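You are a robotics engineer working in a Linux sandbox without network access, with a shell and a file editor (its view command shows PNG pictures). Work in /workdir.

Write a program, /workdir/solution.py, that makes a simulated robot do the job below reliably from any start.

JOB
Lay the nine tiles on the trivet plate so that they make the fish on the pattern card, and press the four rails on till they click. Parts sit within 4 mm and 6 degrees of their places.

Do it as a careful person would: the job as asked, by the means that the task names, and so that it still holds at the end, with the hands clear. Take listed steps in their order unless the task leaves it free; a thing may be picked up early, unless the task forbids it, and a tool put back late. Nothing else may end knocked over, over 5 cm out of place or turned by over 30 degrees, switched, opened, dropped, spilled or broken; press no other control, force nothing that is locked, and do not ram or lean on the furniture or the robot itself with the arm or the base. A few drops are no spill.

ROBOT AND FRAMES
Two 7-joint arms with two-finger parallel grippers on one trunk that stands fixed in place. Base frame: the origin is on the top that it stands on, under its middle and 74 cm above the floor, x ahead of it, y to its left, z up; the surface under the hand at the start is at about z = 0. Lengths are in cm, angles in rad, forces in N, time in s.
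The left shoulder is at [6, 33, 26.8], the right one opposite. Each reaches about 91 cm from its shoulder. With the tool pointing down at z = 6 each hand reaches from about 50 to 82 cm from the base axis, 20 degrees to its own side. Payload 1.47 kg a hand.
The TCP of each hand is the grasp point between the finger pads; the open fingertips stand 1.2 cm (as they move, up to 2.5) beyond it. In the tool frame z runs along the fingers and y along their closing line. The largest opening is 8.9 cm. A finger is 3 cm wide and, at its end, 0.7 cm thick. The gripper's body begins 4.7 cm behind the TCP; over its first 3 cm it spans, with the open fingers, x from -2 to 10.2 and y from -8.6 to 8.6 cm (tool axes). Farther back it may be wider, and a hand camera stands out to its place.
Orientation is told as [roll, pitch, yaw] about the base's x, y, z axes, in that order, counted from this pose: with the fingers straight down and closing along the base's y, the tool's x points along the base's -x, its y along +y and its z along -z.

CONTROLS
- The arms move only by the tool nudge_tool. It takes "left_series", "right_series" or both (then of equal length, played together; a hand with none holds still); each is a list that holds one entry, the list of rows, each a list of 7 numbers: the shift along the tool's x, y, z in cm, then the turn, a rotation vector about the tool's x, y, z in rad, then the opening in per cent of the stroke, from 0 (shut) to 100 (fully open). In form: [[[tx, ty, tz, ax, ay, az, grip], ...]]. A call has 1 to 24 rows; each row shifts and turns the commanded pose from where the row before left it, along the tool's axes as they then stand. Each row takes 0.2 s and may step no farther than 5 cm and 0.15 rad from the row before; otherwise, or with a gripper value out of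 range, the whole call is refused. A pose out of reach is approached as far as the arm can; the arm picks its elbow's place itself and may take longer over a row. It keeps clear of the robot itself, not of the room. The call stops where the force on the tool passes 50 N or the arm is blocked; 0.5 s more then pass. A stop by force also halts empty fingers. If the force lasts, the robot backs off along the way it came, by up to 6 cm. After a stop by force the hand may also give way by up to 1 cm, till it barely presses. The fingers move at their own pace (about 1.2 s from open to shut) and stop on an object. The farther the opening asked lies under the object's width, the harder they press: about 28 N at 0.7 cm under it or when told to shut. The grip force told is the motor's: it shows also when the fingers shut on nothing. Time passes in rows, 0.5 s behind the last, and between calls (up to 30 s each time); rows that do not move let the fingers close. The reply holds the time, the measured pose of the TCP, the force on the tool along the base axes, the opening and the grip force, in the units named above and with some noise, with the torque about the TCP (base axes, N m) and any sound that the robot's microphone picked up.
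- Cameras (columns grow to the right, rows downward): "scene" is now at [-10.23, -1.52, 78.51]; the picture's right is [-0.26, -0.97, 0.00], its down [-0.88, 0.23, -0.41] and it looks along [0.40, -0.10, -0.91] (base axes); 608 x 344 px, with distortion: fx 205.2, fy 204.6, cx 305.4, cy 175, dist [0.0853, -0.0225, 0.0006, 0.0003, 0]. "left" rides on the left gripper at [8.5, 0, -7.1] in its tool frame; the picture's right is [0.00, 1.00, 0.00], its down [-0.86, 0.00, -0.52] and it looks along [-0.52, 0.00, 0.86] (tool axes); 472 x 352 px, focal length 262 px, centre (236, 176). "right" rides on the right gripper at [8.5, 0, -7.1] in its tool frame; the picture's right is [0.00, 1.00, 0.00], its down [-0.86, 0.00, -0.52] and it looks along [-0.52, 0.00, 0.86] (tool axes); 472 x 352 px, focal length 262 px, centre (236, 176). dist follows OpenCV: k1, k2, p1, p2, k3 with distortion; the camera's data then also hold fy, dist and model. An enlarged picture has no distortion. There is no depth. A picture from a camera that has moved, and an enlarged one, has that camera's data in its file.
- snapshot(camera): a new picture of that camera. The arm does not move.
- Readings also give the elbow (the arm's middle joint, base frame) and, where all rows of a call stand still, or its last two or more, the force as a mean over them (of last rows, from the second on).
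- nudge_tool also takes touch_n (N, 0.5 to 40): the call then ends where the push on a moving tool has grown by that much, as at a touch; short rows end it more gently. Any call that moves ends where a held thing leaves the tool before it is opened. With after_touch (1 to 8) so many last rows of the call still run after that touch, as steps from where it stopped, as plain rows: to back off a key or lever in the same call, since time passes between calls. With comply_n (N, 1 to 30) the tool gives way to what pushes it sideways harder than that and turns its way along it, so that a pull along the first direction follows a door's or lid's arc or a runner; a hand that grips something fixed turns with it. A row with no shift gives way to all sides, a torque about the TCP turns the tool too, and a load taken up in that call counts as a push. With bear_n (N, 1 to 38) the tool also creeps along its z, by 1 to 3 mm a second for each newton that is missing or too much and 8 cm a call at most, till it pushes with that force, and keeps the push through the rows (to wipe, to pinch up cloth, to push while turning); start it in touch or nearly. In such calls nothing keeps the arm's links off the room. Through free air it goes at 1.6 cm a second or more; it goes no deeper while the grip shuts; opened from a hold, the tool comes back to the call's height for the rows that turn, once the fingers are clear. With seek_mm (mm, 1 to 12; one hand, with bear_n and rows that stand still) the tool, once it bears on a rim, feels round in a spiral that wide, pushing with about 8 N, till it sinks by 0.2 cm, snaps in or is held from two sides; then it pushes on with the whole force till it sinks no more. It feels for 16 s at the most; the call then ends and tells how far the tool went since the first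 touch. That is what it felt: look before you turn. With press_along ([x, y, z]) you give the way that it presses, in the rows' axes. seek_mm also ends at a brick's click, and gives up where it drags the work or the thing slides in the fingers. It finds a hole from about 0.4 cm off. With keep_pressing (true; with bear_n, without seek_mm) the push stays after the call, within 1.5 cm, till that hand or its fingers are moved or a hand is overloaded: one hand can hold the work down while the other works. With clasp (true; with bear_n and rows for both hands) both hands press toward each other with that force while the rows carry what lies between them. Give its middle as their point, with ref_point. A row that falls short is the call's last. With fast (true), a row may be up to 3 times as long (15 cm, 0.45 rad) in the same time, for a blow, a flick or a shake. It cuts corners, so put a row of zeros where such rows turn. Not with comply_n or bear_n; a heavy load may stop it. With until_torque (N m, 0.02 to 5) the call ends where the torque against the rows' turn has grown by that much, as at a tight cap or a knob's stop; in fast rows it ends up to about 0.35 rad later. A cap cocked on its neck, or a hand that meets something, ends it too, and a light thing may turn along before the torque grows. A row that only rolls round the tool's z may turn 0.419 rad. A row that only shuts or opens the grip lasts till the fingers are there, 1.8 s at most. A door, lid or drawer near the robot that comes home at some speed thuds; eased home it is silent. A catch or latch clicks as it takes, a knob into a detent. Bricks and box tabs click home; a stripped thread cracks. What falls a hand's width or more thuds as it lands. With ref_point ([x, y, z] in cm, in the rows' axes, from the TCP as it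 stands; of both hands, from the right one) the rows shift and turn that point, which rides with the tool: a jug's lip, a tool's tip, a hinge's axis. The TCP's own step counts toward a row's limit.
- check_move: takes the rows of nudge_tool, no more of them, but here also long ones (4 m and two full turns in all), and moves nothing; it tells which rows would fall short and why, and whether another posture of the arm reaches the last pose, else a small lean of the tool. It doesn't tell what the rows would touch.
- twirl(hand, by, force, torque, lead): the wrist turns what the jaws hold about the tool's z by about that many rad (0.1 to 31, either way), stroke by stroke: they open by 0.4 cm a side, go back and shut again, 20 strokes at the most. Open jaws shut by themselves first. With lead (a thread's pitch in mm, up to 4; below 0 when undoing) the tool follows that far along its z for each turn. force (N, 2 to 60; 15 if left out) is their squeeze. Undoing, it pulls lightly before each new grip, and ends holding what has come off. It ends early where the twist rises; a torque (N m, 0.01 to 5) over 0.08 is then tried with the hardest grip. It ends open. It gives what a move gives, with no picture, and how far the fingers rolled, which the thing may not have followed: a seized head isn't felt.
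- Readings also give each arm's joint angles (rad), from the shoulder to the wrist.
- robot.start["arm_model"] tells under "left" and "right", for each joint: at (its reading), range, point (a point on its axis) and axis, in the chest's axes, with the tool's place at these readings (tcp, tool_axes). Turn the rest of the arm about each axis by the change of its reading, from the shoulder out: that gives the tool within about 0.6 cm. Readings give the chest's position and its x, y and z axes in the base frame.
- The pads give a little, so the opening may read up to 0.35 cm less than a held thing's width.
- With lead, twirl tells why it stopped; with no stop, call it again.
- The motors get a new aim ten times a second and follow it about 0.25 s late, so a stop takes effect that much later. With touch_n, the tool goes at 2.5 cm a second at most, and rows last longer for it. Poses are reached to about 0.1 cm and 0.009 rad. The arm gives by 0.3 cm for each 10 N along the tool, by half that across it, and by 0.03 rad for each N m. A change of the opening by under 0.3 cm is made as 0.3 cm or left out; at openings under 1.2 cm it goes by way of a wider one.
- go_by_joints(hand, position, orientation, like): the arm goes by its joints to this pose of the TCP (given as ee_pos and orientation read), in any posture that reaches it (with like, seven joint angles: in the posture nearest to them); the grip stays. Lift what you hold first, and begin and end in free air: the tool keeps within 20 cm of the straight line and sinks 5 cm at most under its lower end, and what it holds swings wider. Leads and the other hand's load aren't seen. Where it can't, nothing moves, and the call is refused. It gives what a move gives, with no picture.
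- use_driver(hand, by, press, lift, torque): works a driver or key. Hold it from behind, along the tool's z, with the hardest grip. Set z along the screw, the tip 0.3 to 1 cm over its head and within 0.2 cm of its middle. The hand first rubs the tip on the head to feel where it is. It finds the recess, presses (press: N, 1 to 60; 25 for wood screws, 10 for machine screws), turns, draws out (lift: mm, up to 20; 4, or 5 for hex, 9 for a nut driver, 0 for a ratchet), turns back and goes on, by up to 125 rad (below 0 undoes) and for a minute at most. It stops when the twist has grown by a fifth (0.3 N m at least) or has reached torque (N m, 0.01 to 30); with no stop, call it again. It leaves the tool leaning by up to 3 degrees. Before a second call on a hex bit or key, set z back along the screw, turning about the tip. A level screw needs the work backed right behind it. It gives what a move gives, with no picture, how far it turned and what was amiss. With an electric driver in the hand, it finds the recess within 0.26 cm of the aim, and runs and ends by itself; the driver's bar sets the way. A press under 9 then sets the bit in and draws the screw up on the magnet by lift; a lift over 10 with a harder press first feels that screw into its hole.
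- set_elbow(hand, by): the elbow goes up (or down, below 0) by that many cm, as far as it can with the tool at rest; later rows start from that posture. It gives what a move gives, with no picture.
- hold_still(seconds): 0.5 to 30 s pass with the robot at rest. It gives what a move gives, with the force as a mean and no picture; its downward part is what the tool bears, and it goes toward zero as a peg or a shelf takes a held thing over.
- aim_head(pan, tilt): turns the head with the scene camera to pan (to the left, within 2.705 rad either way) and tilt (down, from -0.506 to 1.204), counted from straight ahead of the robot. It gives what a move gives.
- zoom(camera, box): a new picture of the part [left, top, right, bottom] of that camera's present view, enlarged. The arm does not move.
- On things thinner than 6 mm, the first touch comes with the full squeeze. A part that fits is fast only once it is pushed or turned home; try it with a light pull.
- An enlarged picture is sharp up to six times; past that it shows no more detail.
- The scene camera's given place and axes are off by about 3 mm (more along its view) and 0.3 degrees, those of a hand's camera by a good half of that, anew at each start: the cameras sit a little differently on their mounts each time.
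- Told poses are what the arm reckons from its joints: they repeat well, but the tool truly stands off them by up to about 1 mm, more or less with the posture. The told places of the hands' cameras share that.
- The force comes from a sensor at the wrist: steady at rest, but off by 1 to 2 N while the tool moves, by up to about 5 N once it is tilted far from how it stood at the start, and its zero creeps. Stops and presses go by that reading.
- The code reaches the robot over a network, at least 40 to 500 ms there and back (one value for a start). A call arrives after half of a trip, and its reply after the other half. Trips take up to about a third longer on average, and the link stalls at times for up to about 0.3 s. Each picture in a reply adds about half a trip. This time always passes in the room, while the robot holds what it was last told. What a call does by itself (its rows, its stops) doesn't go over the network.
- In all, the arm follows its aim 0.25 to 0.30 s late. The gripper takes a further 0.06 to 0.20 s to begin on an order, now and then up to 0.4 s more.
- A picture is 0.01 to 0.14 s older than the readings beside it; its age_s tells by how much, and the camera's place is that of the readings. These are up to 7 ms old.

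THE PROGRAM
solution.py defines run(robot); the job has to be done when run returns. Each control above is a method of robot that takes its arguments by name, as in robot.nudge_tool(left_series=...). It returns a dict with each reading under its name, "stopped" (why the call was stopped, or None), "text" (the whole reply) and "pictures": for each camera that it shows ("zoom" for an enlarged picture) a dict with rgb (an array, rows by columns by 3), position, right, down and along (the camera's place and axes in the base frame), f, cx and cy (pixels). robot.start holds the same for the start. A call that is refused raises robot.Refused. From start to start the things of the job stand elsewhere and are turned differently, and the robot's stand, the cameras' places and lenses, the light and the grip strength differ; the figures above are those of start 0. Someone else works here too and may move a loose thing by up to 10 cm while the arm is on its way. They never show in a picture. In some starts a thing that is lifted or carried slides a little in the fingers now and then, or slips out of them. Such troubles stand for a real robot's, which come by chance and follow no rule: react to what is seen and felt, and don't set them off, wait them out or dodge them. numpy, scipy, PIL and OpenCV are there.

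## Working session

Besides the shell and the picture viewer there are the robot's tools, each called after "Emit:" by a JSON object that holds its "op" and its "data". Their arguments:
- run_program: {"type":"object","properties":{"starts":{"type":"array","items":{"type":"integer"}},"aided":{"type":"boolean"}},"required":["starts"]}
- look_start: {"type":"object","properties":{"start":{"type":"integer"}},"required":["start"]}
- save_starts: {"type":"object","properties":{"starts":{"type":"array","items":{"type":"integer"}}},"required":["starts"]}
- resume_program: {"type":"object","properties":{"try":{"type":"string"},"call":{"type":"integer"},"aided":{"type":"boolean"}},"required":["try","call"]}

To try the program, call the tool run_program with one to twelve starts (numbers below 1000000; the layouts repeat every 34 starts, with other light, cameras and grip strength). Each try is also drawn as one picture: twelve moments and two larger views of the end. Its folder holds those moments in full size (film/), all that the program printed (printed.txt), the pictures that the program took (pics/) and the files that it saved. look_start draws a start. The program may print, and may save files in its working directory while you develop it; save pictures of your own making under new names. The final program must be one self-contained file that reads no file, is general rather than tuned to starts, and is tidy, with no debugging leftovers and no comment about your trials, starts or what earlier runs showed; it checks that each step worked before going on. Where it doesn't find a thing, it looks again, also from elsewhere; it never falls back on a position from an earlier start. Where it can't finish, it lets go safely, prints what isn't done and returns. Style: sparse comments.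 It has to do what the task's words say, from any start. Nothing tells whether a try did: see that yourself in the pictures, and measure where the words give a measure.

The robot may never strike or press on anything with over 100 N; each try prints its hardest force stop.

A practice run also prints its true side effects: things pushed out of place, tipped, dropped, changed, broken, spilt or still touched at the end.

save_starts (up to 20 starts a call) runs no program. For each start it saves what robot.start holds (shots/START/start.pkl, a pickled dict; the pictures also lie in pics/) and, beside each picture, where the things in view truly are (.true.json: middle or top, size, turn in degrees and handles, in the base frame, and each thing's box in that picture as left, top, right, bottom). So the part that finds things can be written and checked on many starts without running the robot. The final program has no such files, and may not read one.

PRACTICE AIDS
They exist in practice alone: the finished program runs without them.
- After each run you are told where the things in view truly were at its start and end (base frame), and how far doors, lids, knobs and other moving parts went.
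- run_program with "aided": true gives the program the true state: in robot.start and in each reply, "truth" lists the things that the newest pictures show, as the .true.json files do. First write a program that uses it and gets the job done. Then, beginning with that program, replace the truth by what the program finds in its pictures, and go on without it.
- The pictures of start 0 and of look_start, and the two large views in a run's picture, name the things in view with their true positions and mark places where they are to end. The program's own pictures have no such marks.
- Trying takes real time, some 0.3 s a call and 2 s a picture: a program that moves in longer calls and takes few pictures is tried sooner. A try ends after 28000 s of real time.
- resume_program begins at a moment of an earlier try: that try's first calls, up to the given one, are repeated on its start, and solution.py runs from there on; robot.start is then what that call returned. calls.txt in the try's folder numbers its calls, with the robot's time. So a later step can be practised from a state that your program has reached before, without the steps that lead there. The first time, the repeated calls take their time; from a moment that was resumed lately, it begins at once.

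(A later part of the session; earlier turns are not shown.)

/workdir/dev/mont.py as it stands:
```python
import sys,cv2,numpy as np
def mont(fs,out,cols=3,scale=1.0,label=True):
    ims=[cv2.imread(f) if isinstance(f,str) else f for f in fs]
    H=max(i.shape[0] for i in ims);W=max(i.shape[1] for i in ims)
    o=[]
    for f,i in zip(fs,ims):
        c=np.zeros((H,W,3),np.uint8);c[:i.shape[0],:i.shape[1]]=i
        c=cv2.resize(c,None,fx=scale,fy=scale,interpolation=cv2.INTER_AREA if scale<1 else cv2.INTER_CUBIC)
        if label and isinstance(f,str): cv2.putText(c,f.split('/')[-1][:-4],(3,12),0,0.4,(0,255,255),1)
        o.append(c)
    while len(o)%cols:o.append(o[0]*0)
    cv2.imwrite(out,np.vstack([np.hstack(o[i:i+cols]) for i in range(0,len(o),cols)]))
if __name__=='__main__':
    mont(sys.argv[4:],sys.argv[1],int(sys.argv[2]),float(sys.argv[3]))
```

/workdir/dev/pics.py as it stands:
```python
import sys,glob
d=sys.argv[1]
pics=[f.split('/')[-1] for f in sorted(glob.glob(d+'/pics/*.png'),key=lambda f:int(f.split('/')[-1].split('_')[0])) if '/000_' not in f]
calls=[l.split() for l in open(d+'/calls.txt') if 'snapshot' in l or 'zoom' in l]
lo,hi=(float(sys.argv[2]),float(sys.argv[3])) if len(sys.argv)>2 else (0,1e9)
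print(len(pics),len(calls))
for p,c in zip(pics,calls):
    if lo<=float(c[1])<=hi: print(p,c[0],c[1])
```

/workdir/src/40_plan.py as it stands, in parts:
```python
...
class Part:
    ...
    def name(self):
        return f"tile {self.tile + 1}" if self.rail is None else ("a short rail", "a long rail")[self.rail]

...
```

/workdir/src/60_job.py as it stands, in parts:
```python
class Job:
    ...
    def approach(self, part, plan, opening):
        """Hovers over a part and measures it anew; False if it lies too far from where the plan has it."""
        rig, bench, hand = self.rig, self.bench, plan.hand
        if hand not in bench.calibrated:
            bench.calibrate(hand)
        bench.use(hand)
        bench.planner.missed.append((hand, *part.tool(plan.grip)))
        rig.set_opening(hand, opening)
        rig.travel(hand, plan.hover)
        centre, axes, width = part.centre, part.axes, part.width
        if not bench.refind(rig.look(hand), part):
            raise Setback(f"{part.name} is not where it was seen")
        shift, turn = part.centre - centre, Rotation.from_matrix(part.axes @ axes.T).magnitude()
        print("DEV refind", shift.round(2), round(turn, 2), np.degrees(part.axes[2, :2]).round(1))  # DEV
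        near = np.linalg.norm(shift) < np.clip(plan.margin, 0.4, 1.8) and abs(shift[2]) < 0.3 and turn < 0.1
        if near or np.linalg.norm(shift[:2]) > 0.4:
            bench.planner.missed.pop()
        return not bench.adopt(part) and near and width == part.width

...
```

```bash
cd /workdir && sed -n '/^def rail_mask/,$p' src/20_vision.py | head -5; grep -n "^def \|^class " src/20_vision.py; sed -n '/^def fit_edges/,/^def fit_plate/p' src/20_vision.py | head -5; sed -n 300,345p src/20_vision.py; sed -n '/^def fit_rail(/,$p' src/20_vision.py
```

```text
3:class View:
75:def at_height(places, z):
80:def placed(pose, points):
85:def flat_pose(centre, axes):
89:def displaced(centre, axes, free, x):
96:def pick_pixels(image, pixels):
100:def remap(image, pixels):
104:def find_edges(view, image, points, normals, reach, least):
128:def edge_misfit(view, points, found):
133:def box_outline(view, pose, half, heights, spacing):
147:def card_point(card, x, up):
155:def find_card(view):
182:def read_pattern(view, corners):
210:class TileFinder:
326:def descend(misfit, x, probe, stride, rounds=12):
338:def hole_rims(kind):
345:def fit_rail(view, kind, centre, axes, free, reach=0.5):
365:def find_rails(view, top=THICKNESS):
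399:def fit_rail_on_edge(view, kind, centre, axes, free):
416:def find_rails_on_edge(view, kind):
441:def plate_edges(view, pose, reach):
452:def fit_plate(view, pose, reach=0.6):
469:def shows_plate(view, pose):
475:def shows_bare(view, plate, seat):
483:def count_pins(view, pose):
488:def register(view, pose, marks, pixels, edge_weight, slack):
508:def fit_mount(views, poses):
528:def find_plate(view):
            if best[2] > 0.93:
                break
        return None if best[0] is None else best

    def all(self, view):
        pixels, places = view.plan_view(THICKNESS, 4, *view.footprint())
        mask = ((remap(view.blue, pixels) > 0.3) & (remap(view.open, pixels) > 0.99)).astype(np.uint8)
        labels, _ = ndimage.label(cv2.morphologyEx(mask, cv2.MORPH_CLOSE, np.ones((5, 5), np.uint8)))
        found = []
        for k, box in enumerate(ndimage.find_objects(labels), 1):
            spots = places[box][labels[box] == k]
            if len(spots) < 5 or np.ptp(spots, axis=0).max() > 15:
                continue
            for _ in range(3):
                for _, centre, axes, _ in found:
                    middle = view.on_level(view.project(centre), THICKNESS)[:2]
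                    spots = spots[np.abs((spots - middle) @ axes[:2, :2]).max(1) > 3.2]
                if len(spots) < 5:
                    break
                hit = self.near(view, spots.mean(0), 3.4)
                if hit is None or any(hit[0] == f[0] for f in found):
                    break
                found.append(hit)
        return found


def descend(misfit, x, probe, stride, rounds=12):
    """Gauss-Newton with a bounded step."""
    for _ in range(rounds):
        r = misfit(x)
        J = np.array([(misfit(x + d) - misfit(x - d)) / (2 * probe) for d in probe * np.eye(len(x))]).T
        step = np.linalg.lstsq(J.T @ J + 1e-6 * np.eye(len(x)), -J.T @ r, rcond=None)[0]
        x = x + step * min(1, stride / (np.abs(step).max() + 1e-12))
        if np.abs(step).max() < 0.001:
            break
    return x


def hole_rims(kind):
    """Points round a rail's two holes, in its own frame with the top at zero, and their normals."""
    normals = at_height(unit(np.linspace(0, 2 * np.pi, 16, endpoint=False)).T, 0)
    points = [HOLE_RADIUS * normals + [s * RAIL_HOLES[kind], 0, 0] for s in (-1, 1)]
    return np.vstack(points), np.vstack([normals, normals])


def fit_rail(view, kind, centre, axes, free, reach=0.5):
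def fit_rail(view, kind, centre, axes, free, reach=0.5):
    """Fits a rail's top by its outline and holes, as TileFinder.fit does a tile's. Gives centre, axes, match."""
    rims, rim_normals = hole_rims(kind)
    for span in (reach, 0.2, 0.12):
        outline, normals = box_outline(view, flat_pose(centre, axes), (RAIL_HALF[kind], RAIL_WIDTH / 2), (-THICKNESS, 0), 0.5)
        sides = find_edges(view, view.cool, centre + outline @ axes.T, normals @ axes.T, span, 2.5)
        holes = find_edges(view, view.red, centre + rims @ axes.T, rim_normals @ axes.T, min(span, 0.3), 4)
        if holes[2].sum() < 8:
            return centre, axes, 0.0

        def misfit(x):
            c, R = displaced(centre, axes, free, x)
            return np.r_[0.3 * edge_misfit(view, c + outline @ R.T, sides), edge_misfit(view, c + rims @ R.T, holes), x]

        x = least_squares(misfit, np.zeros(len(free)), loss="cauchy", f_scale=0.5).x
        centre, axes = displaced(centre, axes, free, x)
    close = np.abs(edge_misfit(view, centre + rims @ axes.T, holes)) < max(0.8, 0.06 / view.pixel_size(centre))
    return centre, axes, close.sum() / len(rims)


def find_rails(view, top=THICKNESS):
    """Rails at about a height, as (kind, centre, axes), told by their two holes in a strip of darker wood."""
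    scale = 7
    pixels, places = view.plan_view(top, scale, *view.footprint())
    blur = max(0.08 / view.pixel_size(np.r_[view.footprint()[0], top]), 0.3)
    light = np.log(remap(cv2.GaussianBlur(view.light, (0, 0), blur), pixels) + 1)
    xx, xy, yy = (ndimage.gaussian_filter(light, 0.25 * scale, order=o) for o in ((0, 2), (1, 1), (2, 0)))
    pits = (0.25 * scale) ** 2 * (xx + yy - np.hypot(xx - yy, 2 * xy)) / 2
    brown = cv2.blur(remap(view.blue, pixels), (9, 9)) < -0.3
    peaks = (pits > 0.08) & (pits == ndimage.maximum_filter(pits, 9)) & brown & (remap(view.open, pixels) > 0.99)
    spots = places[peaks][np.argsort(-pits[peaks])][:40]
    found, used = [], set()
    for j, i in ((j, i) for j in range(len(spots)) for i in range(j)):
        along = spots[j] - spots[i]
        kind = int(np.linalg.norm(along) / 2 > np.mean(RAIL_HOLES))
        if abs(np.linalg.norm(along) / 2 - RAIL_HOLES[kind]) > 0.3 or used & {i, j}:
            continue
        pose = np.r_[spots[i] + along / 2, np.arctan2(along[1], along[0])]
        run = np.linspace(-1, 1, 25) * (RAIL_HALF[kind] - 0.5)
        strips = placed(pose, np.stack(np.broadcast_arrays(run, np.array([[0.55], [-0.55], [2.1], [-2.1]]), top), -1))
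        seen, blue = view.sees(strips), view.sample(view.blue, strips)
        if seen.all(0).sum() < 10:
            continue
        blue = blue[:, seen.all(0)]
        wood = np.median(blue[:2])
        even = wood < -0.35 and np.percentile(np.abs(blue[:2] - wood), 85) < 0.2
        if even and np.percentile(blue[2:].max(0), 20) > wood + 0.12 and np.median(blue[2:].min(0)) > wood - 0.08:
            centre, axes, match = fit_rail(view, kind, np.r_[pose[:2], top], turn3(pose[2]), LEVEL)
            if match > 0.4:
                found.append((kind, centre, axes))
                used |= {i, j}
    return found


def fit_rail_on_edge(view, kind, centre, axes, free):
    """As fit_rail, for a rail that stands on a narrow side and so shows no holes from above."""
    for span in (0.7, 0.3, 0.2):
        outline, normals = box_outline(view, flat_pose(centre, axes), (RAIL_HALF[kind], THICKNESS / 2), (-RAIL_WIDTH, 0), 0.5)
        sides = find_edges(view, view.cool, centre + outline @ axes.T, normals @ axes.T, span, 2.0)

        def misfit(x):
            c, R = displaced(centre, axes, free, x)
            return np.r_[edge_misfit(view, c + outline @ R.T, sides), x]

        x = least_squares(misfit, np.zeros(len(free)), loss="cauchy", f_scale=1.0).x
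        centre, axes = displaced(centre, axes, free, x)
    close = normals[sides[2]][np.abs(edge_misfit(view, centre + outline @ axes.T, sides)) < 1.5]
    ends = (close[:, 0] > 0).any() + (close[:, 0] < 0).any()
    return centre, axes, min((close[:, 1] > 0).sum(), (close[:, 1] < 0).sum()) / (normals[:, 1] > 0).sum() * (ends > 0)


def find_rails_on_edge(view, kind):
    """Rails of a kind that stand on a narrow side, as (centre, axes)."""
    scale = 5
    pixels, places = view.plan_view(1.5, scale, *view.footprint())
    blue, seen = remap(view.blue, pixels), remap(view.open, pixels) > 0.99
    wood = seen & (blue < -0.2)
    if wood.sum() < 200:
        return []
    found = []
    for darker in (0.16, 0.26):
        mask = np.uint8(seen & (blue < np.median(blue[wood]) - darker))
        labels, _ = ndimage.label(cv2.morphologyEx(mask, cv2.MORPH_OPEN, np.ones((3, 3), np.uint8)))
        for k, box in enumerate(ndimage.find_objects(labels), 1):
            middle, size, angle = cv2.minAreaRect(np.float32(places[box][labels[box] == k]))
            if abs(max(size) - 2 * RAIL_HALF[kind] - 0.8) > 2 or min(size) > 4:
                continue
            pixel, axes = view.project(np.r_[middle, 1.5]), turn3(np.radians(angle) + np.pi / 2 * (size[1] > size[0]))
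            fits = [fit_rail_on_edge(view, kind, view.on_level(pixel, under + 1.5) + 0.6 * UP, axes, RAISED)
                    for under in (0, LAID_TOP)]
            centre, axes, match = max(fits, key=lambda f: f[2])
            if match > 0.75 and 1.6 < centre[2] < 4.7 and all(np.linalg.norm(centre - f[0]) > 1 for f in found):
                found.append((centre, axes))
    return found


def plate_edges(view, pose, reach):
    points, normals = box_outline(view, pose, (PLATE_HALF, PLATE_HALF), (0, PLATE_TOP), 0.3)
    keep = (np.abs(points[:, 0]) > 2.9) | (points[:, 1] < 0)
    points, normals = points[keep], normals[keep]
    world, ways = placed(pose, points), normals @ turn3(pose[2]).T
    found = find_edges(view, np.sqrt(view.red), world, ways, reach, 0.4)
    inside, outside = (pick_pixels(view.blue, found[0] + k * found[1]) for k in (-4, 4))
    steep = ((world - view.position) * ways).sum(1) < 1.7 * view.position[2]
    return points, normals, (*found[:2], found[2] & steep & (outside < inside - 0.12) & (inside > -0.35))


def fit_plate(view, pose, reach=0.6):
    """Fits the plate's outline. Gives the pose and how many points bear it out along its x and y."""
    start = pose
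    for span in (reach, min(reach, 0.4), 0.15):
        points, normals, found = plate_edges(view, pose, span)
        if found[2].sum() < 12:
            return start, np.zeros(2)
        weight = np.where(points[found[2], 2] > 0, 1, 0.5)

        def misfit(x):
            return np.r_[weight * edge_misfit(view, placed(x, points), found), 0.3 * (x - start) * [1, 1, 10]]

        pose = least_squares(misfit, pose, loss="cauchy", f_scale=0.7 + 3 * span, x_scale=[1, 1, 0.1]).x
    close = np.abs(edge_misfit(view, placed(pose, points), found)) < 1.0
    return pose, np.abs(normals[found[2]][close, :2]).sum(0)


def shows_plate(view, pose):
    """Whether the plate's edges lie near that pose, both along and across it."""
    _, normals, found = plate_edges(view, pose, 0.6)
    return np.abs(normals[found[2], :2]).sum(0).min() > 30


def shows_bare(view, plate, seat):
    """Whether the plate's face, which is greyer than the table, shows where a rail's top should be."""
    line = placed(compose(plate, seat * [0.94, 0.94, 1]), at_height(np.linspace((-7, 0), (7, 0), 29), LAID_TOP))
    table = placed(plate, at_height(15 * unit(np.linspace(0, 2 * np.pi, 60)).T, 0))
    line, table = (view.sample(view.blue, points[view.sees(points)]) for points in (line, table))
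    return (line > np.median(table) + 0.06).sum() > 8


def count_pins(view, pose):
    pins = placed(pose, at_height(PINS, 1.5))
    return (view.sees(pins) & (view.sample(ndimage.minimum_filter(view.blue, 7), pins) < -1.15)).sum()


def register(view, pose, marks, pixels, edge_weight, slack):
    """The plate's pose by its edges and by marks on it; corrects the camera's height and tilt to suit."""
    centre, axes = np.r_[pose[:2], LAID_TOP], turn3(pose[2])
    points, _, found = plate_edges(view, pose, 0.25)
    weight = edge_weight * np.where(points[found[2], 2] > 0, 1, 0.4)

    def misfit(x):
        c, R = displaced(centre, axes, ANYHOW, x)
        errors = np.r_[edge_misfit(view, c + (points - LAID_TOP * UP) @ R.T, found),
                       (view.project(c + (marks - LAID_TOP * UP) @ R.T) - pixels).ravel()]
        softened = np.sign(errors) * np.sqrt(np.log1p((errors / 0.8) ** 2))
        return np.r_[softened * np.r_[weight, np.ones(pixels.size)], x / [slack, slack, 0.12, 0.012, 0.012, 0.3 * slack]]

    c, R = displaced(centre, axes, ANYHOW, least_squares(misfit, np.zeros(6), x_scale=0.01).x)
    pose = flat_pose(c, R)
    back = turn3(pose[2]) @ R.T
    view.position, view.axes = np.r_[c[:2], LAID_TOP] + back @ (view.position - c), view.axes @ back.T
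    return pose


def fit_mount(views, poses):
    """How a hand's camera sits on its mount, from its views of the plate. Gives that and the plate's pose."""
    spread = np.r_[0.2, 0.2, 0.25, [0.004] * 3]

    def misfit(x, edges, scatter):
        errors = [x[:6] / spread, x[9:] / 0.04]
        for view, (points, _, found), slack in zip(views, edges, x[9:].reshape(-1, 3)):
            view.remount(x[:6])
            pixels = edge_misfit(view, placed(x[6:9], points) + slack, found)
            errors.append(0.5 * scatter * np.tanh(pixels / scatter) * np.where(points[found[2], 2] > 0, 1, 0.4))
        return np.concatenate(errors)

    x = np.r_[np.zeros(6), poses[-1], np.zeros(3 * len(views))]
    for reach, scatter in ((1.0, 12), (0.5, 3), (0.3, 1)):
        edges = [plate_edges(view, pose, reach) for view, pose in zip(views, poses)]
        x = least_squares(misfit, x, x_scale="jac", args=(edges, scatter)).x
        poses = [x[6:9]] * len(views)
    return x[:6], x[6:9]


def find_plate(view):
    """The plate as (pose, whether its tab was made out), or None."""
    scale = 2
    pixels, places = view.plan_view(PLATE_TOP, scale, *view.footprint())
    seen = remap(view.open, pixels) > 0.99
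    blue, light = remap(view.blue, pixels), remap(view.light, pixels)
    wood = seen & (blue < -0.2) & (blue > -0.85)
    if wood.sum() < 200:
        return None
    bright, tone = np.median(light[wood]), np.median(blue[wood])
    wood = seen & (np.abs(blue - tone) < 0.15) & (light > 0.55 * bright)
    dark = seen & (blue > tone + 0.2) & (blue < tone + 0.75) & (light < 0.62 * bright)
    cover = (dark | (seen & (blue > 0.5))).astype(np.float32) - wood
    steps = np.arange(-17 * scale, 17 * scale + 1) / scale
    window = np.stack(np.meshgrid(steps, steps), -1)
    best = (0,)
    for yaw in np.radians(np.arange(0, 90, 4)):
        extent = np.abs(window @ turn2(yaw)).max(-1)
        inside, ring = (extent < PLATE_HALF) & (extent > 6.5), (extent > PLATE_HALF + 0.3) & (extent < PLATE_HALF + 2)
        within = cv2.filter2D(cover, -1, np.float32(inside / inside.sum()), borderType=cv2.BORDER_CONSTANT)
        around = cv2.filter2D(np.float32(wood) - dark, -1, np.float32(ring / ring.sum()), borderType=cv2.BORDER_CONSTANT)
        score = np.maximum(within, 0) * np.maximum(around, 0)
        best = max(best, (score.max(), yaw, tuple(places.reshape(-1, 2)[score.argmax()])))
    if best[0] < 0.2:
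        return None
    pose, support = fit_plate(view, np.r_[best[2], best[1]], 1.2)
    if support.min() < 12:
        return None
    tab = np.array([(x, PLATE_HALF + y, PLATE_TOP) for x in (-1.5, -1.2, 1.2, 1.5) for y in (1.3, 2.0, 2.7)])
    evidence = []
    for k in range(4):
        spots = (placed(pose + [0, 0, k * np.pi / 2], tab)[:, :2] - places[0, 0]) * scale
        evidence.append(pick_pixels(np.float32(dark) - wood, spots).mean())
    order = np.argsort(evidence)[::-1]
    pose[2] = wrap(pose[2] + order[0] * np.pi / 2)
    return pose, evidence[order[1]] < -0.3 and evidence[order[0]] > evidence[order[1]] + 0.5 or (
        evidence[order[0]] > 0.7 and evidence[order[1]] < 0.2)
```

```bash
cd /workdir && d=runs/049_start84/pics; python dev/mont.py tmp/m49.png 3 1.2 $d/854_right.png $d/865_right.png $d/868_right.png $d/871_right.png $d/905_right.png $d/908_right.png
```

```text
(no output)
```

View /workdir/tmp/m49.png

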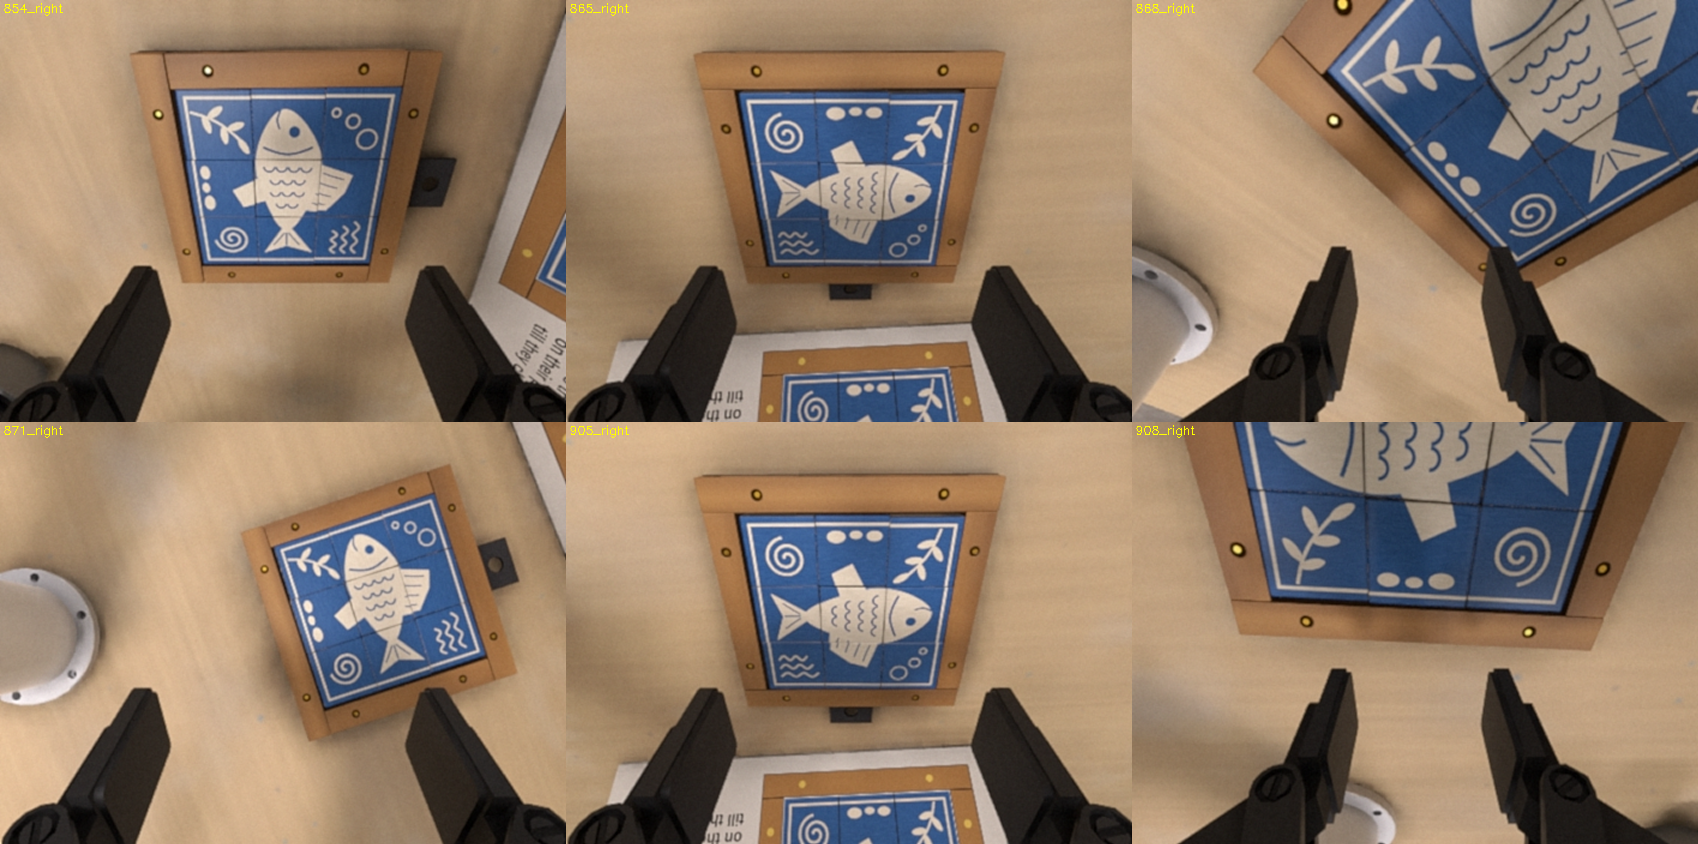

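```bash
cd /workdir && for s in 119 121 113 116 46; do echo "== $s"; sed -n '/MISPLACE/,$p' runs/049_start$s/dev.log | grep -E "PRY|TURNED|TIPPING|SWEEP|STOPPED|SETBACK|MISPLACE|found|press (36)|heard|DRAG|STAGING" | grep -v "no room to push" | sed 's/DEV //; s/  */ /g; s/1.57079633/v/; s/is not where it was seen/gone/; s/a short rail/S/; s/a long rail/L/' | cut -c1-60 | uniq | head -44 | paste -sd'|' | sed 's/|MISPLACE/\nMISPLACE/g'; done
```

```text
== 119
MISPLACE found 9 0.5 573.0|press 36 0.03 0.01 [-3.2, -2.0, 35.1] None|DRAG S [5.5 0. ] left 5.0 [ 0. 0. -1.]|SETBACK S gone 674.4 |found S [36.2 -1.8 1.2] [0. 0.] |press 36 0.01 -0.02 [-0.4, 0.4, 32.4] None|SWEEP [-8.75 0. v] left 6.2|found S [35.4 -2. 1.2] [0. 0.] |press 36 -0.01 -0.02 [-0.1, 0.2, 32.7] None|DRAG S [2.5 2.5] left 6.5 [-0.06 0. -1. ]|SETBACK S gone 784.2 |found S [36.2 -1.8 1.2] [0. 0.] |DRAG S [2.5 2.5] left 7.3 [ 0. 0. -1.]|press 36 0.0 -0.02 [-2.4, 2.2, 36.0] None|PRY [-8.75 0. v] left [-0.83 2.06] None|DRAG S [5.5 0. ] left 7.7 [-0.08 -0. -1. ]|PRY [-8.75 0. v] left [-1. 2.06] None|STAGING [ 39. -27. 3.] right 5.9 3.0 0.25 [-6.1 0. 1.9]|STAGING [ 39. -27. 3.] right 1.5 5.0 0.0 [-3.5 0. 1.6]|TURNED True [11.9 0.1 -1.6] 1.2 |STAGING [ 42. -36. 2.3] right 9.2 2.4 0.5 [-6.7 0. 2. ]|SETBACK S is not in the fingers 1034.0 |found S [26.9 23.1 2.2] [0. 0.] ON EDGE|STAGING [ 57. -33. 2.7] right 2.8 2.9 0.0 [0. 0. 1.6]|TIPPING back False|heard snap nudge_tool 1133.4|press 36 0.02 -0.01 [-2.7, -2.1, 33.2] None|PRY [8.75 0. v] left [-1.18 2.09] None|STAGING [ 39. -27. 6.3] left 6.9 2.7 0.25 [-6.1 0. 1.9]|SETBACK S gone 1292.9 |found S [ 23.2 -14.1 1.9] [0. 0.] |SETBACK S does not sit on its pins 1338.3 |SWEEP [8.75 0. v] left 9.6|found S [ 23.3 -13.9 1.2] [0. 0.] |press 36 0.02 -0.01 [0.0, 1.0, 32.2] None|PRY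 [8.75 0. v] left [-1.83 2.15] None|STAGING [ 39. -27. 3.1] left 7.5 2.5 0.25 [6.1 0. 1.9]|STAGING [ 39. -27. 3.1] left 0.5 7.6 0.0 [0. 0. 1.6]|PRY [8.75 0. v] left [-1.22 2.08] None|PRY [8.75 0. v] left [-1.31 2.07] None|PRY [8.75 0. v] left [-1.41 2.09] None|DRAG S [-5.1 -2.1] left 5.5 [-0.01 -0. -1. ]|STAGING [ 39. -27. 6.3] left 3.3 3.8 0.0 [-5.5 0. 1.6]|TURNED True [12.1 0.1 1.6] 1.2 
== 121
MISPLACE found 9 -0.4 438.8|SETBACK S does not sit on its pins 482.3 |found S [ 43.7 -27.9 1.9] [0. 0.] |SETBACK S does not sit on its pins 528.2 |SWEEP [-8.75 0. v] right 8.9|found S [ 44.3 -28.6 1.2] [0. 0.] |DRAG S [-5.1 -2.1] right 7.7 [ 0. 0. -1.]|heard snap nudge_tool 592.2|heard snap nudge_tool 705.6
MISPLACE found 11 0.8 736.8|found L [ 32.1 -21.6 2.5] [0. 0.] ON EDGE|STAGING [ 33. -48. 1.7] right 1.2 6.3 0.0 [0. 0. 1.6]|SETBACK L gone 757.2 |SWEEP [0. 8.75 0. ] left 9.6|found L [ 32.2 -21.7 1.2] [0. 0.] |DRAG L [-5.5 0. ] left 8.4 [ 0. 0. -1.]|SETBACK L gone 802.5 |found L [ 32.2 -21.7 1.2] [0. 0.] |DRAG L [-5.5 0. ] left 8.4 [ 0. 0. -1.]|STAGING [ 33. -45. 4.9] right 3.3 3.5 0.0 [3.5 0. 1.6]|DRAG L [-5.5 0. ] left 9.3 [ 0. 0. -1.]|STAGING [ 33. -45. 4.9] right 3.1 4.3 0.25 [ 0.6 -0. 1.9]|SETBACK L gone 841.1 |found L [ 28.6 -22. 1.2] [0. 0.] |STAGING [ 27. -48. 1.] right 3.8 4.8 0.0 [-5.5 0. 1.6]|SETBACK L gone 896.7 |found L [ 28.3 -22.1 1.2] [0. 0.] |STAGING [ 33. -45. 1.7] right 3.5 4.3 0.0 [-5.5 0. 1.6]|SETBACK L gone 954.5 |found L [ 28.6 -22.1 1.2] [0. 0.] |STAGING [ 27. -48. 4.1] right 6.9 4.3 0.0 [-5.5 0. 1.6]|SETBACK L gone 1014.5 |found L [ 28.6 -22.1 1.2] [0. 0.] |STAGING [ 33. -45. -1.4] right 6.4 5.2 0.0 [-5.5 0. 1.6]|SETBACK L gone 1073.7 |found L [ 29.4 -22.9 4.7] [0. 0.] ON EDGE|STAGING [ 27. -48. 7.2] right 2.9 4.1 0.25 [ 0.6 -0. 1.9]|SETBACK L gone 1103.3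 |found L [ 28.5 -21.8 2.3] [0. 0.] ON EDGE|STAGING [ 27. -48. 7.2] right 3.0 3.8 0.25 [ 0.6 -0. 1.9]|STAGING [ 27. -48. 7.2] right 3.0 4.1 0.25 [ 0.6 -0. 1.9]|SETBACK L gone 1135.0 |found L [ 28.2 -21.9 1.2] [0. 0.] |STAGING [27. -6. 4.1] left 2.9 3.4 0.0 [-3.5 0. 1.6]
== 113
MISPLACE found 10 -0.4 654.1|SETBACK S does not sit on its pins 697.8 |found S [ 38. -13.1 1.9] [0. 0.] |SETBACK S does not sit on its pins 739.1 |SWEEP [8.75 0. v] left 8.8|found S [ 38.4 -13.5 1.2] [0. 0.] |heard snap nudge_tool 781.3|heard snap nudge_tool 867.0
MISPLACE found 12 0.5 937.2|STAGING [ 39. -48. 2.4] right 2.5 3.5 0.0 [0. 0. 1.6]|SETBACK L gone 952.4 |found L [ 30. -24.4 1.2] [0. 0.] |DRAG L [-0. -3.5] left 8.4 [ 0. 0. -1.]|SETBACK L gone 988.0 |SWEEP [ 0. -8.75 0. ] left 9.6|found L [ 30. -24.4 1.2] [0. 0.] |DRAG L [-0. -2.] left 8.4 [ 0. 0. -1.]|STAGING [ 39. -48. 2.4] right 2.7 3.5 0.0 [-3.5 0. 1.6]|SETBACK L gone 1069.8 |found L [ 30. -24.4 1.2] [0. 0.] |DRAG L [-0. -3.5] left 8.4 [ 0. 0. -1.]|SETBACK L gone 1103.7 |SWEEP [ 0. -8.75 0. ] left 9.6|found L [ 30.1 -24.5 1.2] [0. 0.] |DRAG L [-0. -2.] left 8.4 [ 0. 0. -1.]|STAGING [ 39. -48. 5.6] right 14.7 -0.1 0.25 [ 6.1 -0. 1.9]|DRAG L [-1.3 -3.2] left 9.8 [-0.04 -0.22 -0.97]|STAGING [ 39. -48. 5.6] right 2.7 5.3 0.25 [ 4.1 -0. 1.9]|SETBACK L gone 1171.4 |found L [ 29.9 -24.2 2.3] [0. 0.] ON EDGE|STAGING [ 39. -48. 5.5] right 2.3 4.6 0.25 [-2.9 -0. 1.9]|STAGING [ 39. -48. 5.5] right 2.8 5.2 0.0 [-3.5 0. 1.6]|SETBACK L is not in the fingers 1192.8 |found L [ 29.9 -24.4 2.2] [0. 0.] ON EDGE|STAGING [ 39. -48. 5.5] right 2.8 4.0 0.25 [-2.9 -0. 1.9]|TIPPING back False|heard snap nudge_tool 1298.8
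== 116
MISPLACE found 9 0.5 478.1|press 36 -0.02 -0.03 [-2.0, 0.6, 34.2] None|PRY [-8.75 0. v] left [-0.93 2.09] None|PRY [-8.75 0. v] left [-0.98 2.09] None|DRAG S [-5.1 -2.1] right 9.8 [-0.01 -0. -1. ]|STAGING [39. 36. 3.9] right 3.8 4.1 0.25 [6.1 0. 1.9]|TURNED True [11.8 -0.1 1.5] 1.2 |STAGING [27. 33. 7.8] left 12.8 1.1 0.5 [ 6.7 -0. 2. ]|heard snap nudge_tool 733.9|heard snap nudge_tool 829.3|heard snap nudge_tool 885.0
MISPLACE found 12 0.5 987.3|found L [52.2 6.3 2.2] [0. 0.] ON EDGE|STAGING [45. 36. 6.3] left 8.1 -0.0 0.0 [0. 0. 1.6]|TIPPING back False|heard snap nudge_tool 1065.2
== 46
MISPLACE found 10 0.5 508.9|found S [45.4 26.8 1.2] [0. 0.] |press 36 -0.01 -0.03 [-1.9, 1.0, 34.2] None|STAGING [42. 39. 0.1] left 2.1 6.8 0.0 [-5.5 0. 1.6]|SETBACK S gone 578.2 |SWEEP [8.75 0. v] right 9.0|found S [43.1 23.5 1.2] [0. 0.] |press 36 0.04 0.02 [-1.5, -2.6, 33.7] None|DRAG S [0. 3.5] right 8.6 [-0.08 0. -1. ]|SETBACK S gone 654.7 |found S [43.1 23.5 1.2] [0. 0.] |press 36 0.03 0.01 [-1.7, -3.0, 35.2] None|DRAG S [0. 3.5] right 8.5 [-0.08 0. -1. ]|PRY [8.75 0. v] left [-0.85 2.04] None|PRY [8.75 0. v] left [-1.3 2.05] None|PRY [8.75 0. v] left [-1. 2.1] None|DRAG S [0. 3.5] right 9.5 [-0.02 -0. -1. ]|STAGING [42. 39. 6.4] left 8.9 2.3 0.25 [ 6.1 -0. 1.9]|PRY [8.75 0. v] left [-0.99 2.07] None|DRAG S [0. 3.5] right 9.3 [ 0. 0. -1.]|STAGING [42. 39. -2.7] right 4.7 3.6 0.5 [1.2 0. 2. ]|DRAG S [2.1 5.1] left 7.9 [-0.07 0. -1. ]|STAGING [42. 39. 3.2] left 3.9 4.5 0.25 [-6.1 0. 1.9]|TURNED True [11.5 0. 1.6] 1.2 |Setback: no way was found to bring S to its place.|SETBACK no way was found to bring S to its place 895.8 |SWEEP [8.75 0. v] right 8.9|found S [44.4 25.5 1.2] [0. 0.] |Setback: no way was found to bring S to its place.|SETBACK no way was found to bring S to its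 place 940.3 |found S [44.4 25.5 1.2] [0. 0.] |Setback: no way was found to bring S to its place.|SETBACK no way was found to bring S to its place 943.6 |found S [44.4 25.5 1.2] [0. 0.] |Setback: no way was found to bring S to its place.|SETBACK no way was found to bring S to its place 945.0 |SWEEP [8.75 0. v] right 8.9|found S [44.5 25.5 1.2] [0. 0.] |Setback: no way was found to bring S to its place.|SETBACK no way was found to bring S to its place 983.6 |found S [44.4 25.5 1.2] [0. 0.] |Setback: no way was found to bring S to its place.|SETBACK no way was found to bring S to its place 986.9 |found S [44.4 25.5 1.2] [0. 0.] 
```

```bash
cd /workdir && cat dev/tv.py; sed -n 1,72p src/20_vision.py; python dev/pics.py runs/049_start121 736 1140 | tr '\n' ';'; python dev/pics.py runs/049_start113 937 1200| tr '\n' ';'; python dev/pics.py runs/049_start46 850 1000| tr '\n' ';'
```

```text
import sys,glob,time,json
sys.path.insert(0,'dev');import geo,mont,lay
exec(''.join(open(f).read() for f in sorted(glob.glob('src/*.py'))))
np.set_printoptions(precision=2,suppress=True,linewidth=150)
M=np.array([[0,1,0],[-.856,0,-.517],[-.517,0,.856]])
def view(f,opening=8.89,mount=np.zeros(6)):
    c=geo.load(f[:-4])
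    if c['position'][2]>70: return View(c)
    R=Rotation.from_matrix(np.array([c['right'],c['down'],c['along']]).T@M).as_matrix()
    return View(c,(c['position']-R@CAMERA_AT,R),opening,np.array(mount,float))
def finder_of(d):
    for f in sorted(glob.glob(d+'/pics/*zoom.png'))[1:]:
        v=view(f);r=find_card(v);pat=r and read_pattern(v,r[1])
        if pat is not None: return TileFinder(pat),pat


class View:
    """A picture with its camera; `mount` corrects a hand camera's place, in the tool's axes."""

    def __init__(self, picture, tool=None, opening=None, mount=None):
        self.rgb = np.asarray(picture["rgb"], np.float32)
        self.told = (np.array(picture["position"], float),
                     Rotation.from_matrix([picture["right"], picture["down"], picture["along"]]).as_matrix())
        self.position, self.axes = self.told
        self.f = picture["f"]
        self.centre = np.array([picture["cx"], picture["cy"]]) - 0.5
        self.tool = tool
        soft = cv2.GaussianBlur(self.rgb, (0, 0), 0.6) + 4
        self.blue = np.log(soft[..., 2] / soft[..., 0])
        self.red = soft[..., 0]
        self.light = soft.mean(2)
        self.cool = 1.55 * soft[..., 2] - soft[..., 0]
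        self.open = np.ones(self.red.shape, np.float32)
        self.open[:2] = self.open[-2:] = self.open[:, :2] = self.open[:, -2:] = 0
        if tool is not None:
            self.remount(mount)
            self.hide_fingers(opening)

    def remount(self, mount):
        R = self.tool[1]
        self.position = self.told[0] + R @ mount[:3]
        self.axes = self.told[1] @ Rotation.from_rotvec(-R @ mount[3:]).as_matrix()

    def hide(self, corners):
        outline = cv2.convexHull(np.clip(self.project(corners), -5000, 5000).astype(np.int32))
        cv2.fillConvexPoly(self.open, outline, 0)

    def hide_fingers(self, opening):
        p, R = self.tool
        tip, inner = tip_length(opening), opening / 2 - 0.15
        for s in (-1, 1):
            for x, y, z in (((-1.7, 1.7), (inner, inner + 1.0), (tip + 0.15, tip - 1.2)),
                            ((-1.7, 1.7), (inner, inner + 1.6), (tip - 0.9, tip - 4.0)),
                            ((-1.8, 1.8), (inner - 0.2, inner + 2.6), (tip - 3.3, -4.7))):
                self.hide(p + np.array(list(itertools.product(x, s * np.array(y), z))) @ R.T)

    def project(self, points):
        local = (points - self.position) @ self.axes.T
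        return self.f * local[..., :2] / np.maximum(local[..., 2:], 1e-2) + self.centre

    def on_level(self, pixels, z):
        flat = (np.asarray(pixels, float) - self.centre) / self.f
        rays = np.concatenate([flat, np.ones_like(flat[..., :1])], -1) @ self.axes
        return self.position + rays * ((z - self.position[2]) / np.minimum(rays[..., 2], -1e-3))[..., None]

    def sample(self, image, points):
        return pick_pixels(image, self.project(points))

    def sees(self, points):
        return self.sample(self.open, points) > 0.99

    def pixel_size(self, point):
        ray = point - self.position
        return abs(ray @ self.axes[2]) / self.f

    def plan_view(self, z, scale, centre, half):
        """Pixels that show a square of the level z from above, and the places they stand for."""
        steps = np.arange(-int(half * scale), int(half * scale) + 1) / scale
        places = np.stack(np.meshgrid(centre[0] + steps, centre[1] + steps), -1)
        return np.clip(self.project(at_height(places, z)), -99, 9999).astype(np.float32), places

    def footprint(self):
        """Middle and half size of a square of the table that holds what the picture shows."""
        h, w = self.red.shape
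        corners = np.clip(self.on_level([(0, 0), (w, 0), (0, h), (w, h)], 0)[:, :2], TABLE_LOW, TABLE_HIGH)
        return (corners.min(0) + corners.max(0)) / 2, np.ptp(corners, axis=0).max() / 2
548 548;452_right.png 404 736.9;459_right.png 411 745.9;461_right.png 413 749.3;464_right.png 416 757.3;478_left.png 429 792.7;480_left.png 431 795.4;483_left.png 434 802.6;486_left.png 437 807.5;490_left.png 440 812.6;492_left.png 442 816.2;504_right.png 454 841.3;507_right.png 457 845.7;511_scene.png 461 853.0;512_zoom.png 462 853.2;513_zoom.png 463 853.6;514_zoom.png 464 853.9;515_zoom.png 465 854.2;516_zoom.png 466 854.5;517_zoom.png 467 854.9;518_zoom.png 468 855.2;519_zoom.png 469 855.5;520_zoom.png 470 855.8;523_right.png 473 861.7;525_right.png 475 863.3;532_left.png 482 877.3;534_left.png 484 880.6;536_left.png 486 882.9;543_right.png 493 896.9;547_right.png 496 900.8;551_scene.png 500 908.0;552_zoom.png 501 908.3;553_zoom.png 502 908.6;554_zoom.png 503 909.0;555_zoom.png 504 909.3;556_zoom.png 505 909.6;557_zoom.png 506 909.9;558_zoom.png 507 910.2;559_zoom.png 508 910.5;560_zoom.png 509 910.8;563_right.png 512 915.0;567_right.png 516 922.1;573_left.png 522 934.5;575_left.png 524 937.8;577_left.png 526 940.2;584_right.png 533 954.6;588_right.png 536 958.5;592_scene.png 540 966.0;593_zoom.png 541 966.2;594_zoom.png 542 966.7;595_zoom.png 543 967.0;596_zoom.png 544 967.3;597_zoom.png 545 967.7;598_zoom.png 546 968.0;599_zoom.png 547 968.3;600_zoom.png 548 968.6;601_zoom.png 549 968.9;604_right.png 552 973.2;609_right.png 557 980.9;615_left.png 563 994.7;617_left.png 565 998.8;619_left.png 567 1001.1;626_right.png 574 1014.7;630_right.png 577 1018.7;634_scene.png 581 1025.8;635_zoom.png 582 1026.1;636_zoom.png 583 1026.4;637_zoom.png 584 1026.7;638_zoom.png 585 1027.0;639_zoom.png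 586 1027.4;640_zoom.png 587 1027.7;641_zoom.png 588 1028.0;642_zoom.png 589 1028.3;643_zoom.png 590 1028.6;646_right.png 593 1033.0;651_right.png 598 1040.2;657_left.png 604 1053.6;659_left.png 606 1057.7;661_left.png 608 1060.2;668_right.png 615 1073.9;671_right.png 618 1077.4;676_scene.png 622 1084.5;677_zoom.png 623 1084.7;678_zoom.png 624 1085.1;679_zoom.png 625 1085.4;680_zoom.png 626 1085.7;681_zoom.png 627 1086.1;682_zoom.png 628 1086.5;683_zoom.png 629 1086.8;684_zoom.png 630 1087.1;685_zoom.png 631 1087.4;688_right.png 634 1091.7;694_right.png 640 1103.4;697_right.png 643 1108.0;701_scene.png 647 1115.3;702_zoom.png 648 1115.5;703_zoom.png 649 1115.9;704_zoom.png 650 1116.2;705_zoom.png 651 1116.5;706_zoom.png 652 1116.9;707_zoom.png 653 1117.2;708_zoom.png 654 1117.5;709_zoom.png 655 1117.8;710_zoom.png 656 1118.1;713_right.png 659 1122.3;718_right.png 664 1132.2;720_right.png 666 1135.1;723_right.png 669 1139.9;152 152;533_right.png 482 937.4;540_right.png 489 947.2;543_right.png 492 952.6;547_right.png 495 958.0;551_scene.png 499 965.2;552_zoom.png 500 965.5;553_zoom.png 501 966.0;554_zoom.png 502 966.4;555_zoom.png 503 966.8;556_zoom.png 504 967.2;557_zoom.png 505 967.7;558_zoom.png 506 968.1;559_zoom.png 507 968.5;560_zoom.png 508 968.9;563_right.png 511 973.2;569_left.png 517 988.3;581_left.png 528 1021.3;586_scene.png 533 1029.0;587_zoom.png 534 1029.3;588_zoom.png 535 1029.7;589_zoom.png 536 1030.1;590_zoom.png 537 1030.5;591_zoom.png 538 1030.9;592_zoom.png 539 1031.3;593_zoom.png 540 1031.7;594_zoom.png 541 1032.0;595_zoom.png 542 1032.4;598_right.png 545 1037.5;602_right.png 549 1043.2;608_left.png 555 1056.6;614_right.png 561 1070.1;617_right.png 564 1075.5;621_scene.png 568 1082.7;622_zoom.png 569 1083.0;623_zoom.png 570 1083.5;624_zoom.png 571 1083.9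;625_zoom.png 572 1084.3;626_zoom.png 573 1084.7;627_zoom.png 574 1085.3;628_zoom.png 575 1085.7;629_zoom.png 576 1086.1;630_zoom.png 577 1086.4;633_right.png 580 1091.6;638_left.png 585 1103.9;649_left.png 596 1131.2;651_left.png 598 1133.5;655_left.png 601 1140.4;657_left.png 603 1145.7;670_right.png 616 1171.7;673_right.png 619 1177.1;676_right.png 622 1183.2;678_right.png 624 1185.8;152 152;553_left.png 501 850.7;566_left.png 513 873.2;571_left.png 518 883.3;578_left.png 525 894.1;580_left.png 527 895.9;599_left.png 545 935.6;603_left.png 549 940.4;605_left.png 551 943.6;607_left.png 553 945.1;623_left.png 568 978.8;627_left.png 572 983.7;629_left.png 574 987.0;631_left.png 576 988.4;
```

```bash
cd /workdir && a=runs/049_start121/pics; b=runs/049_start113/pics; c=runs/049_start46/pics; python dev/mont.py tmp/m49.png 4 0.9 $a/459_right.png $a/464_right.png $a/480_left.png $a/492_left.png $a/507_right.png $a/543_right.png $b/540_right.png $b/543_right.png $b/569_left.png $b/673_right.png $c/578_left.png $c/603_left.png
```

```text
(no output)
```

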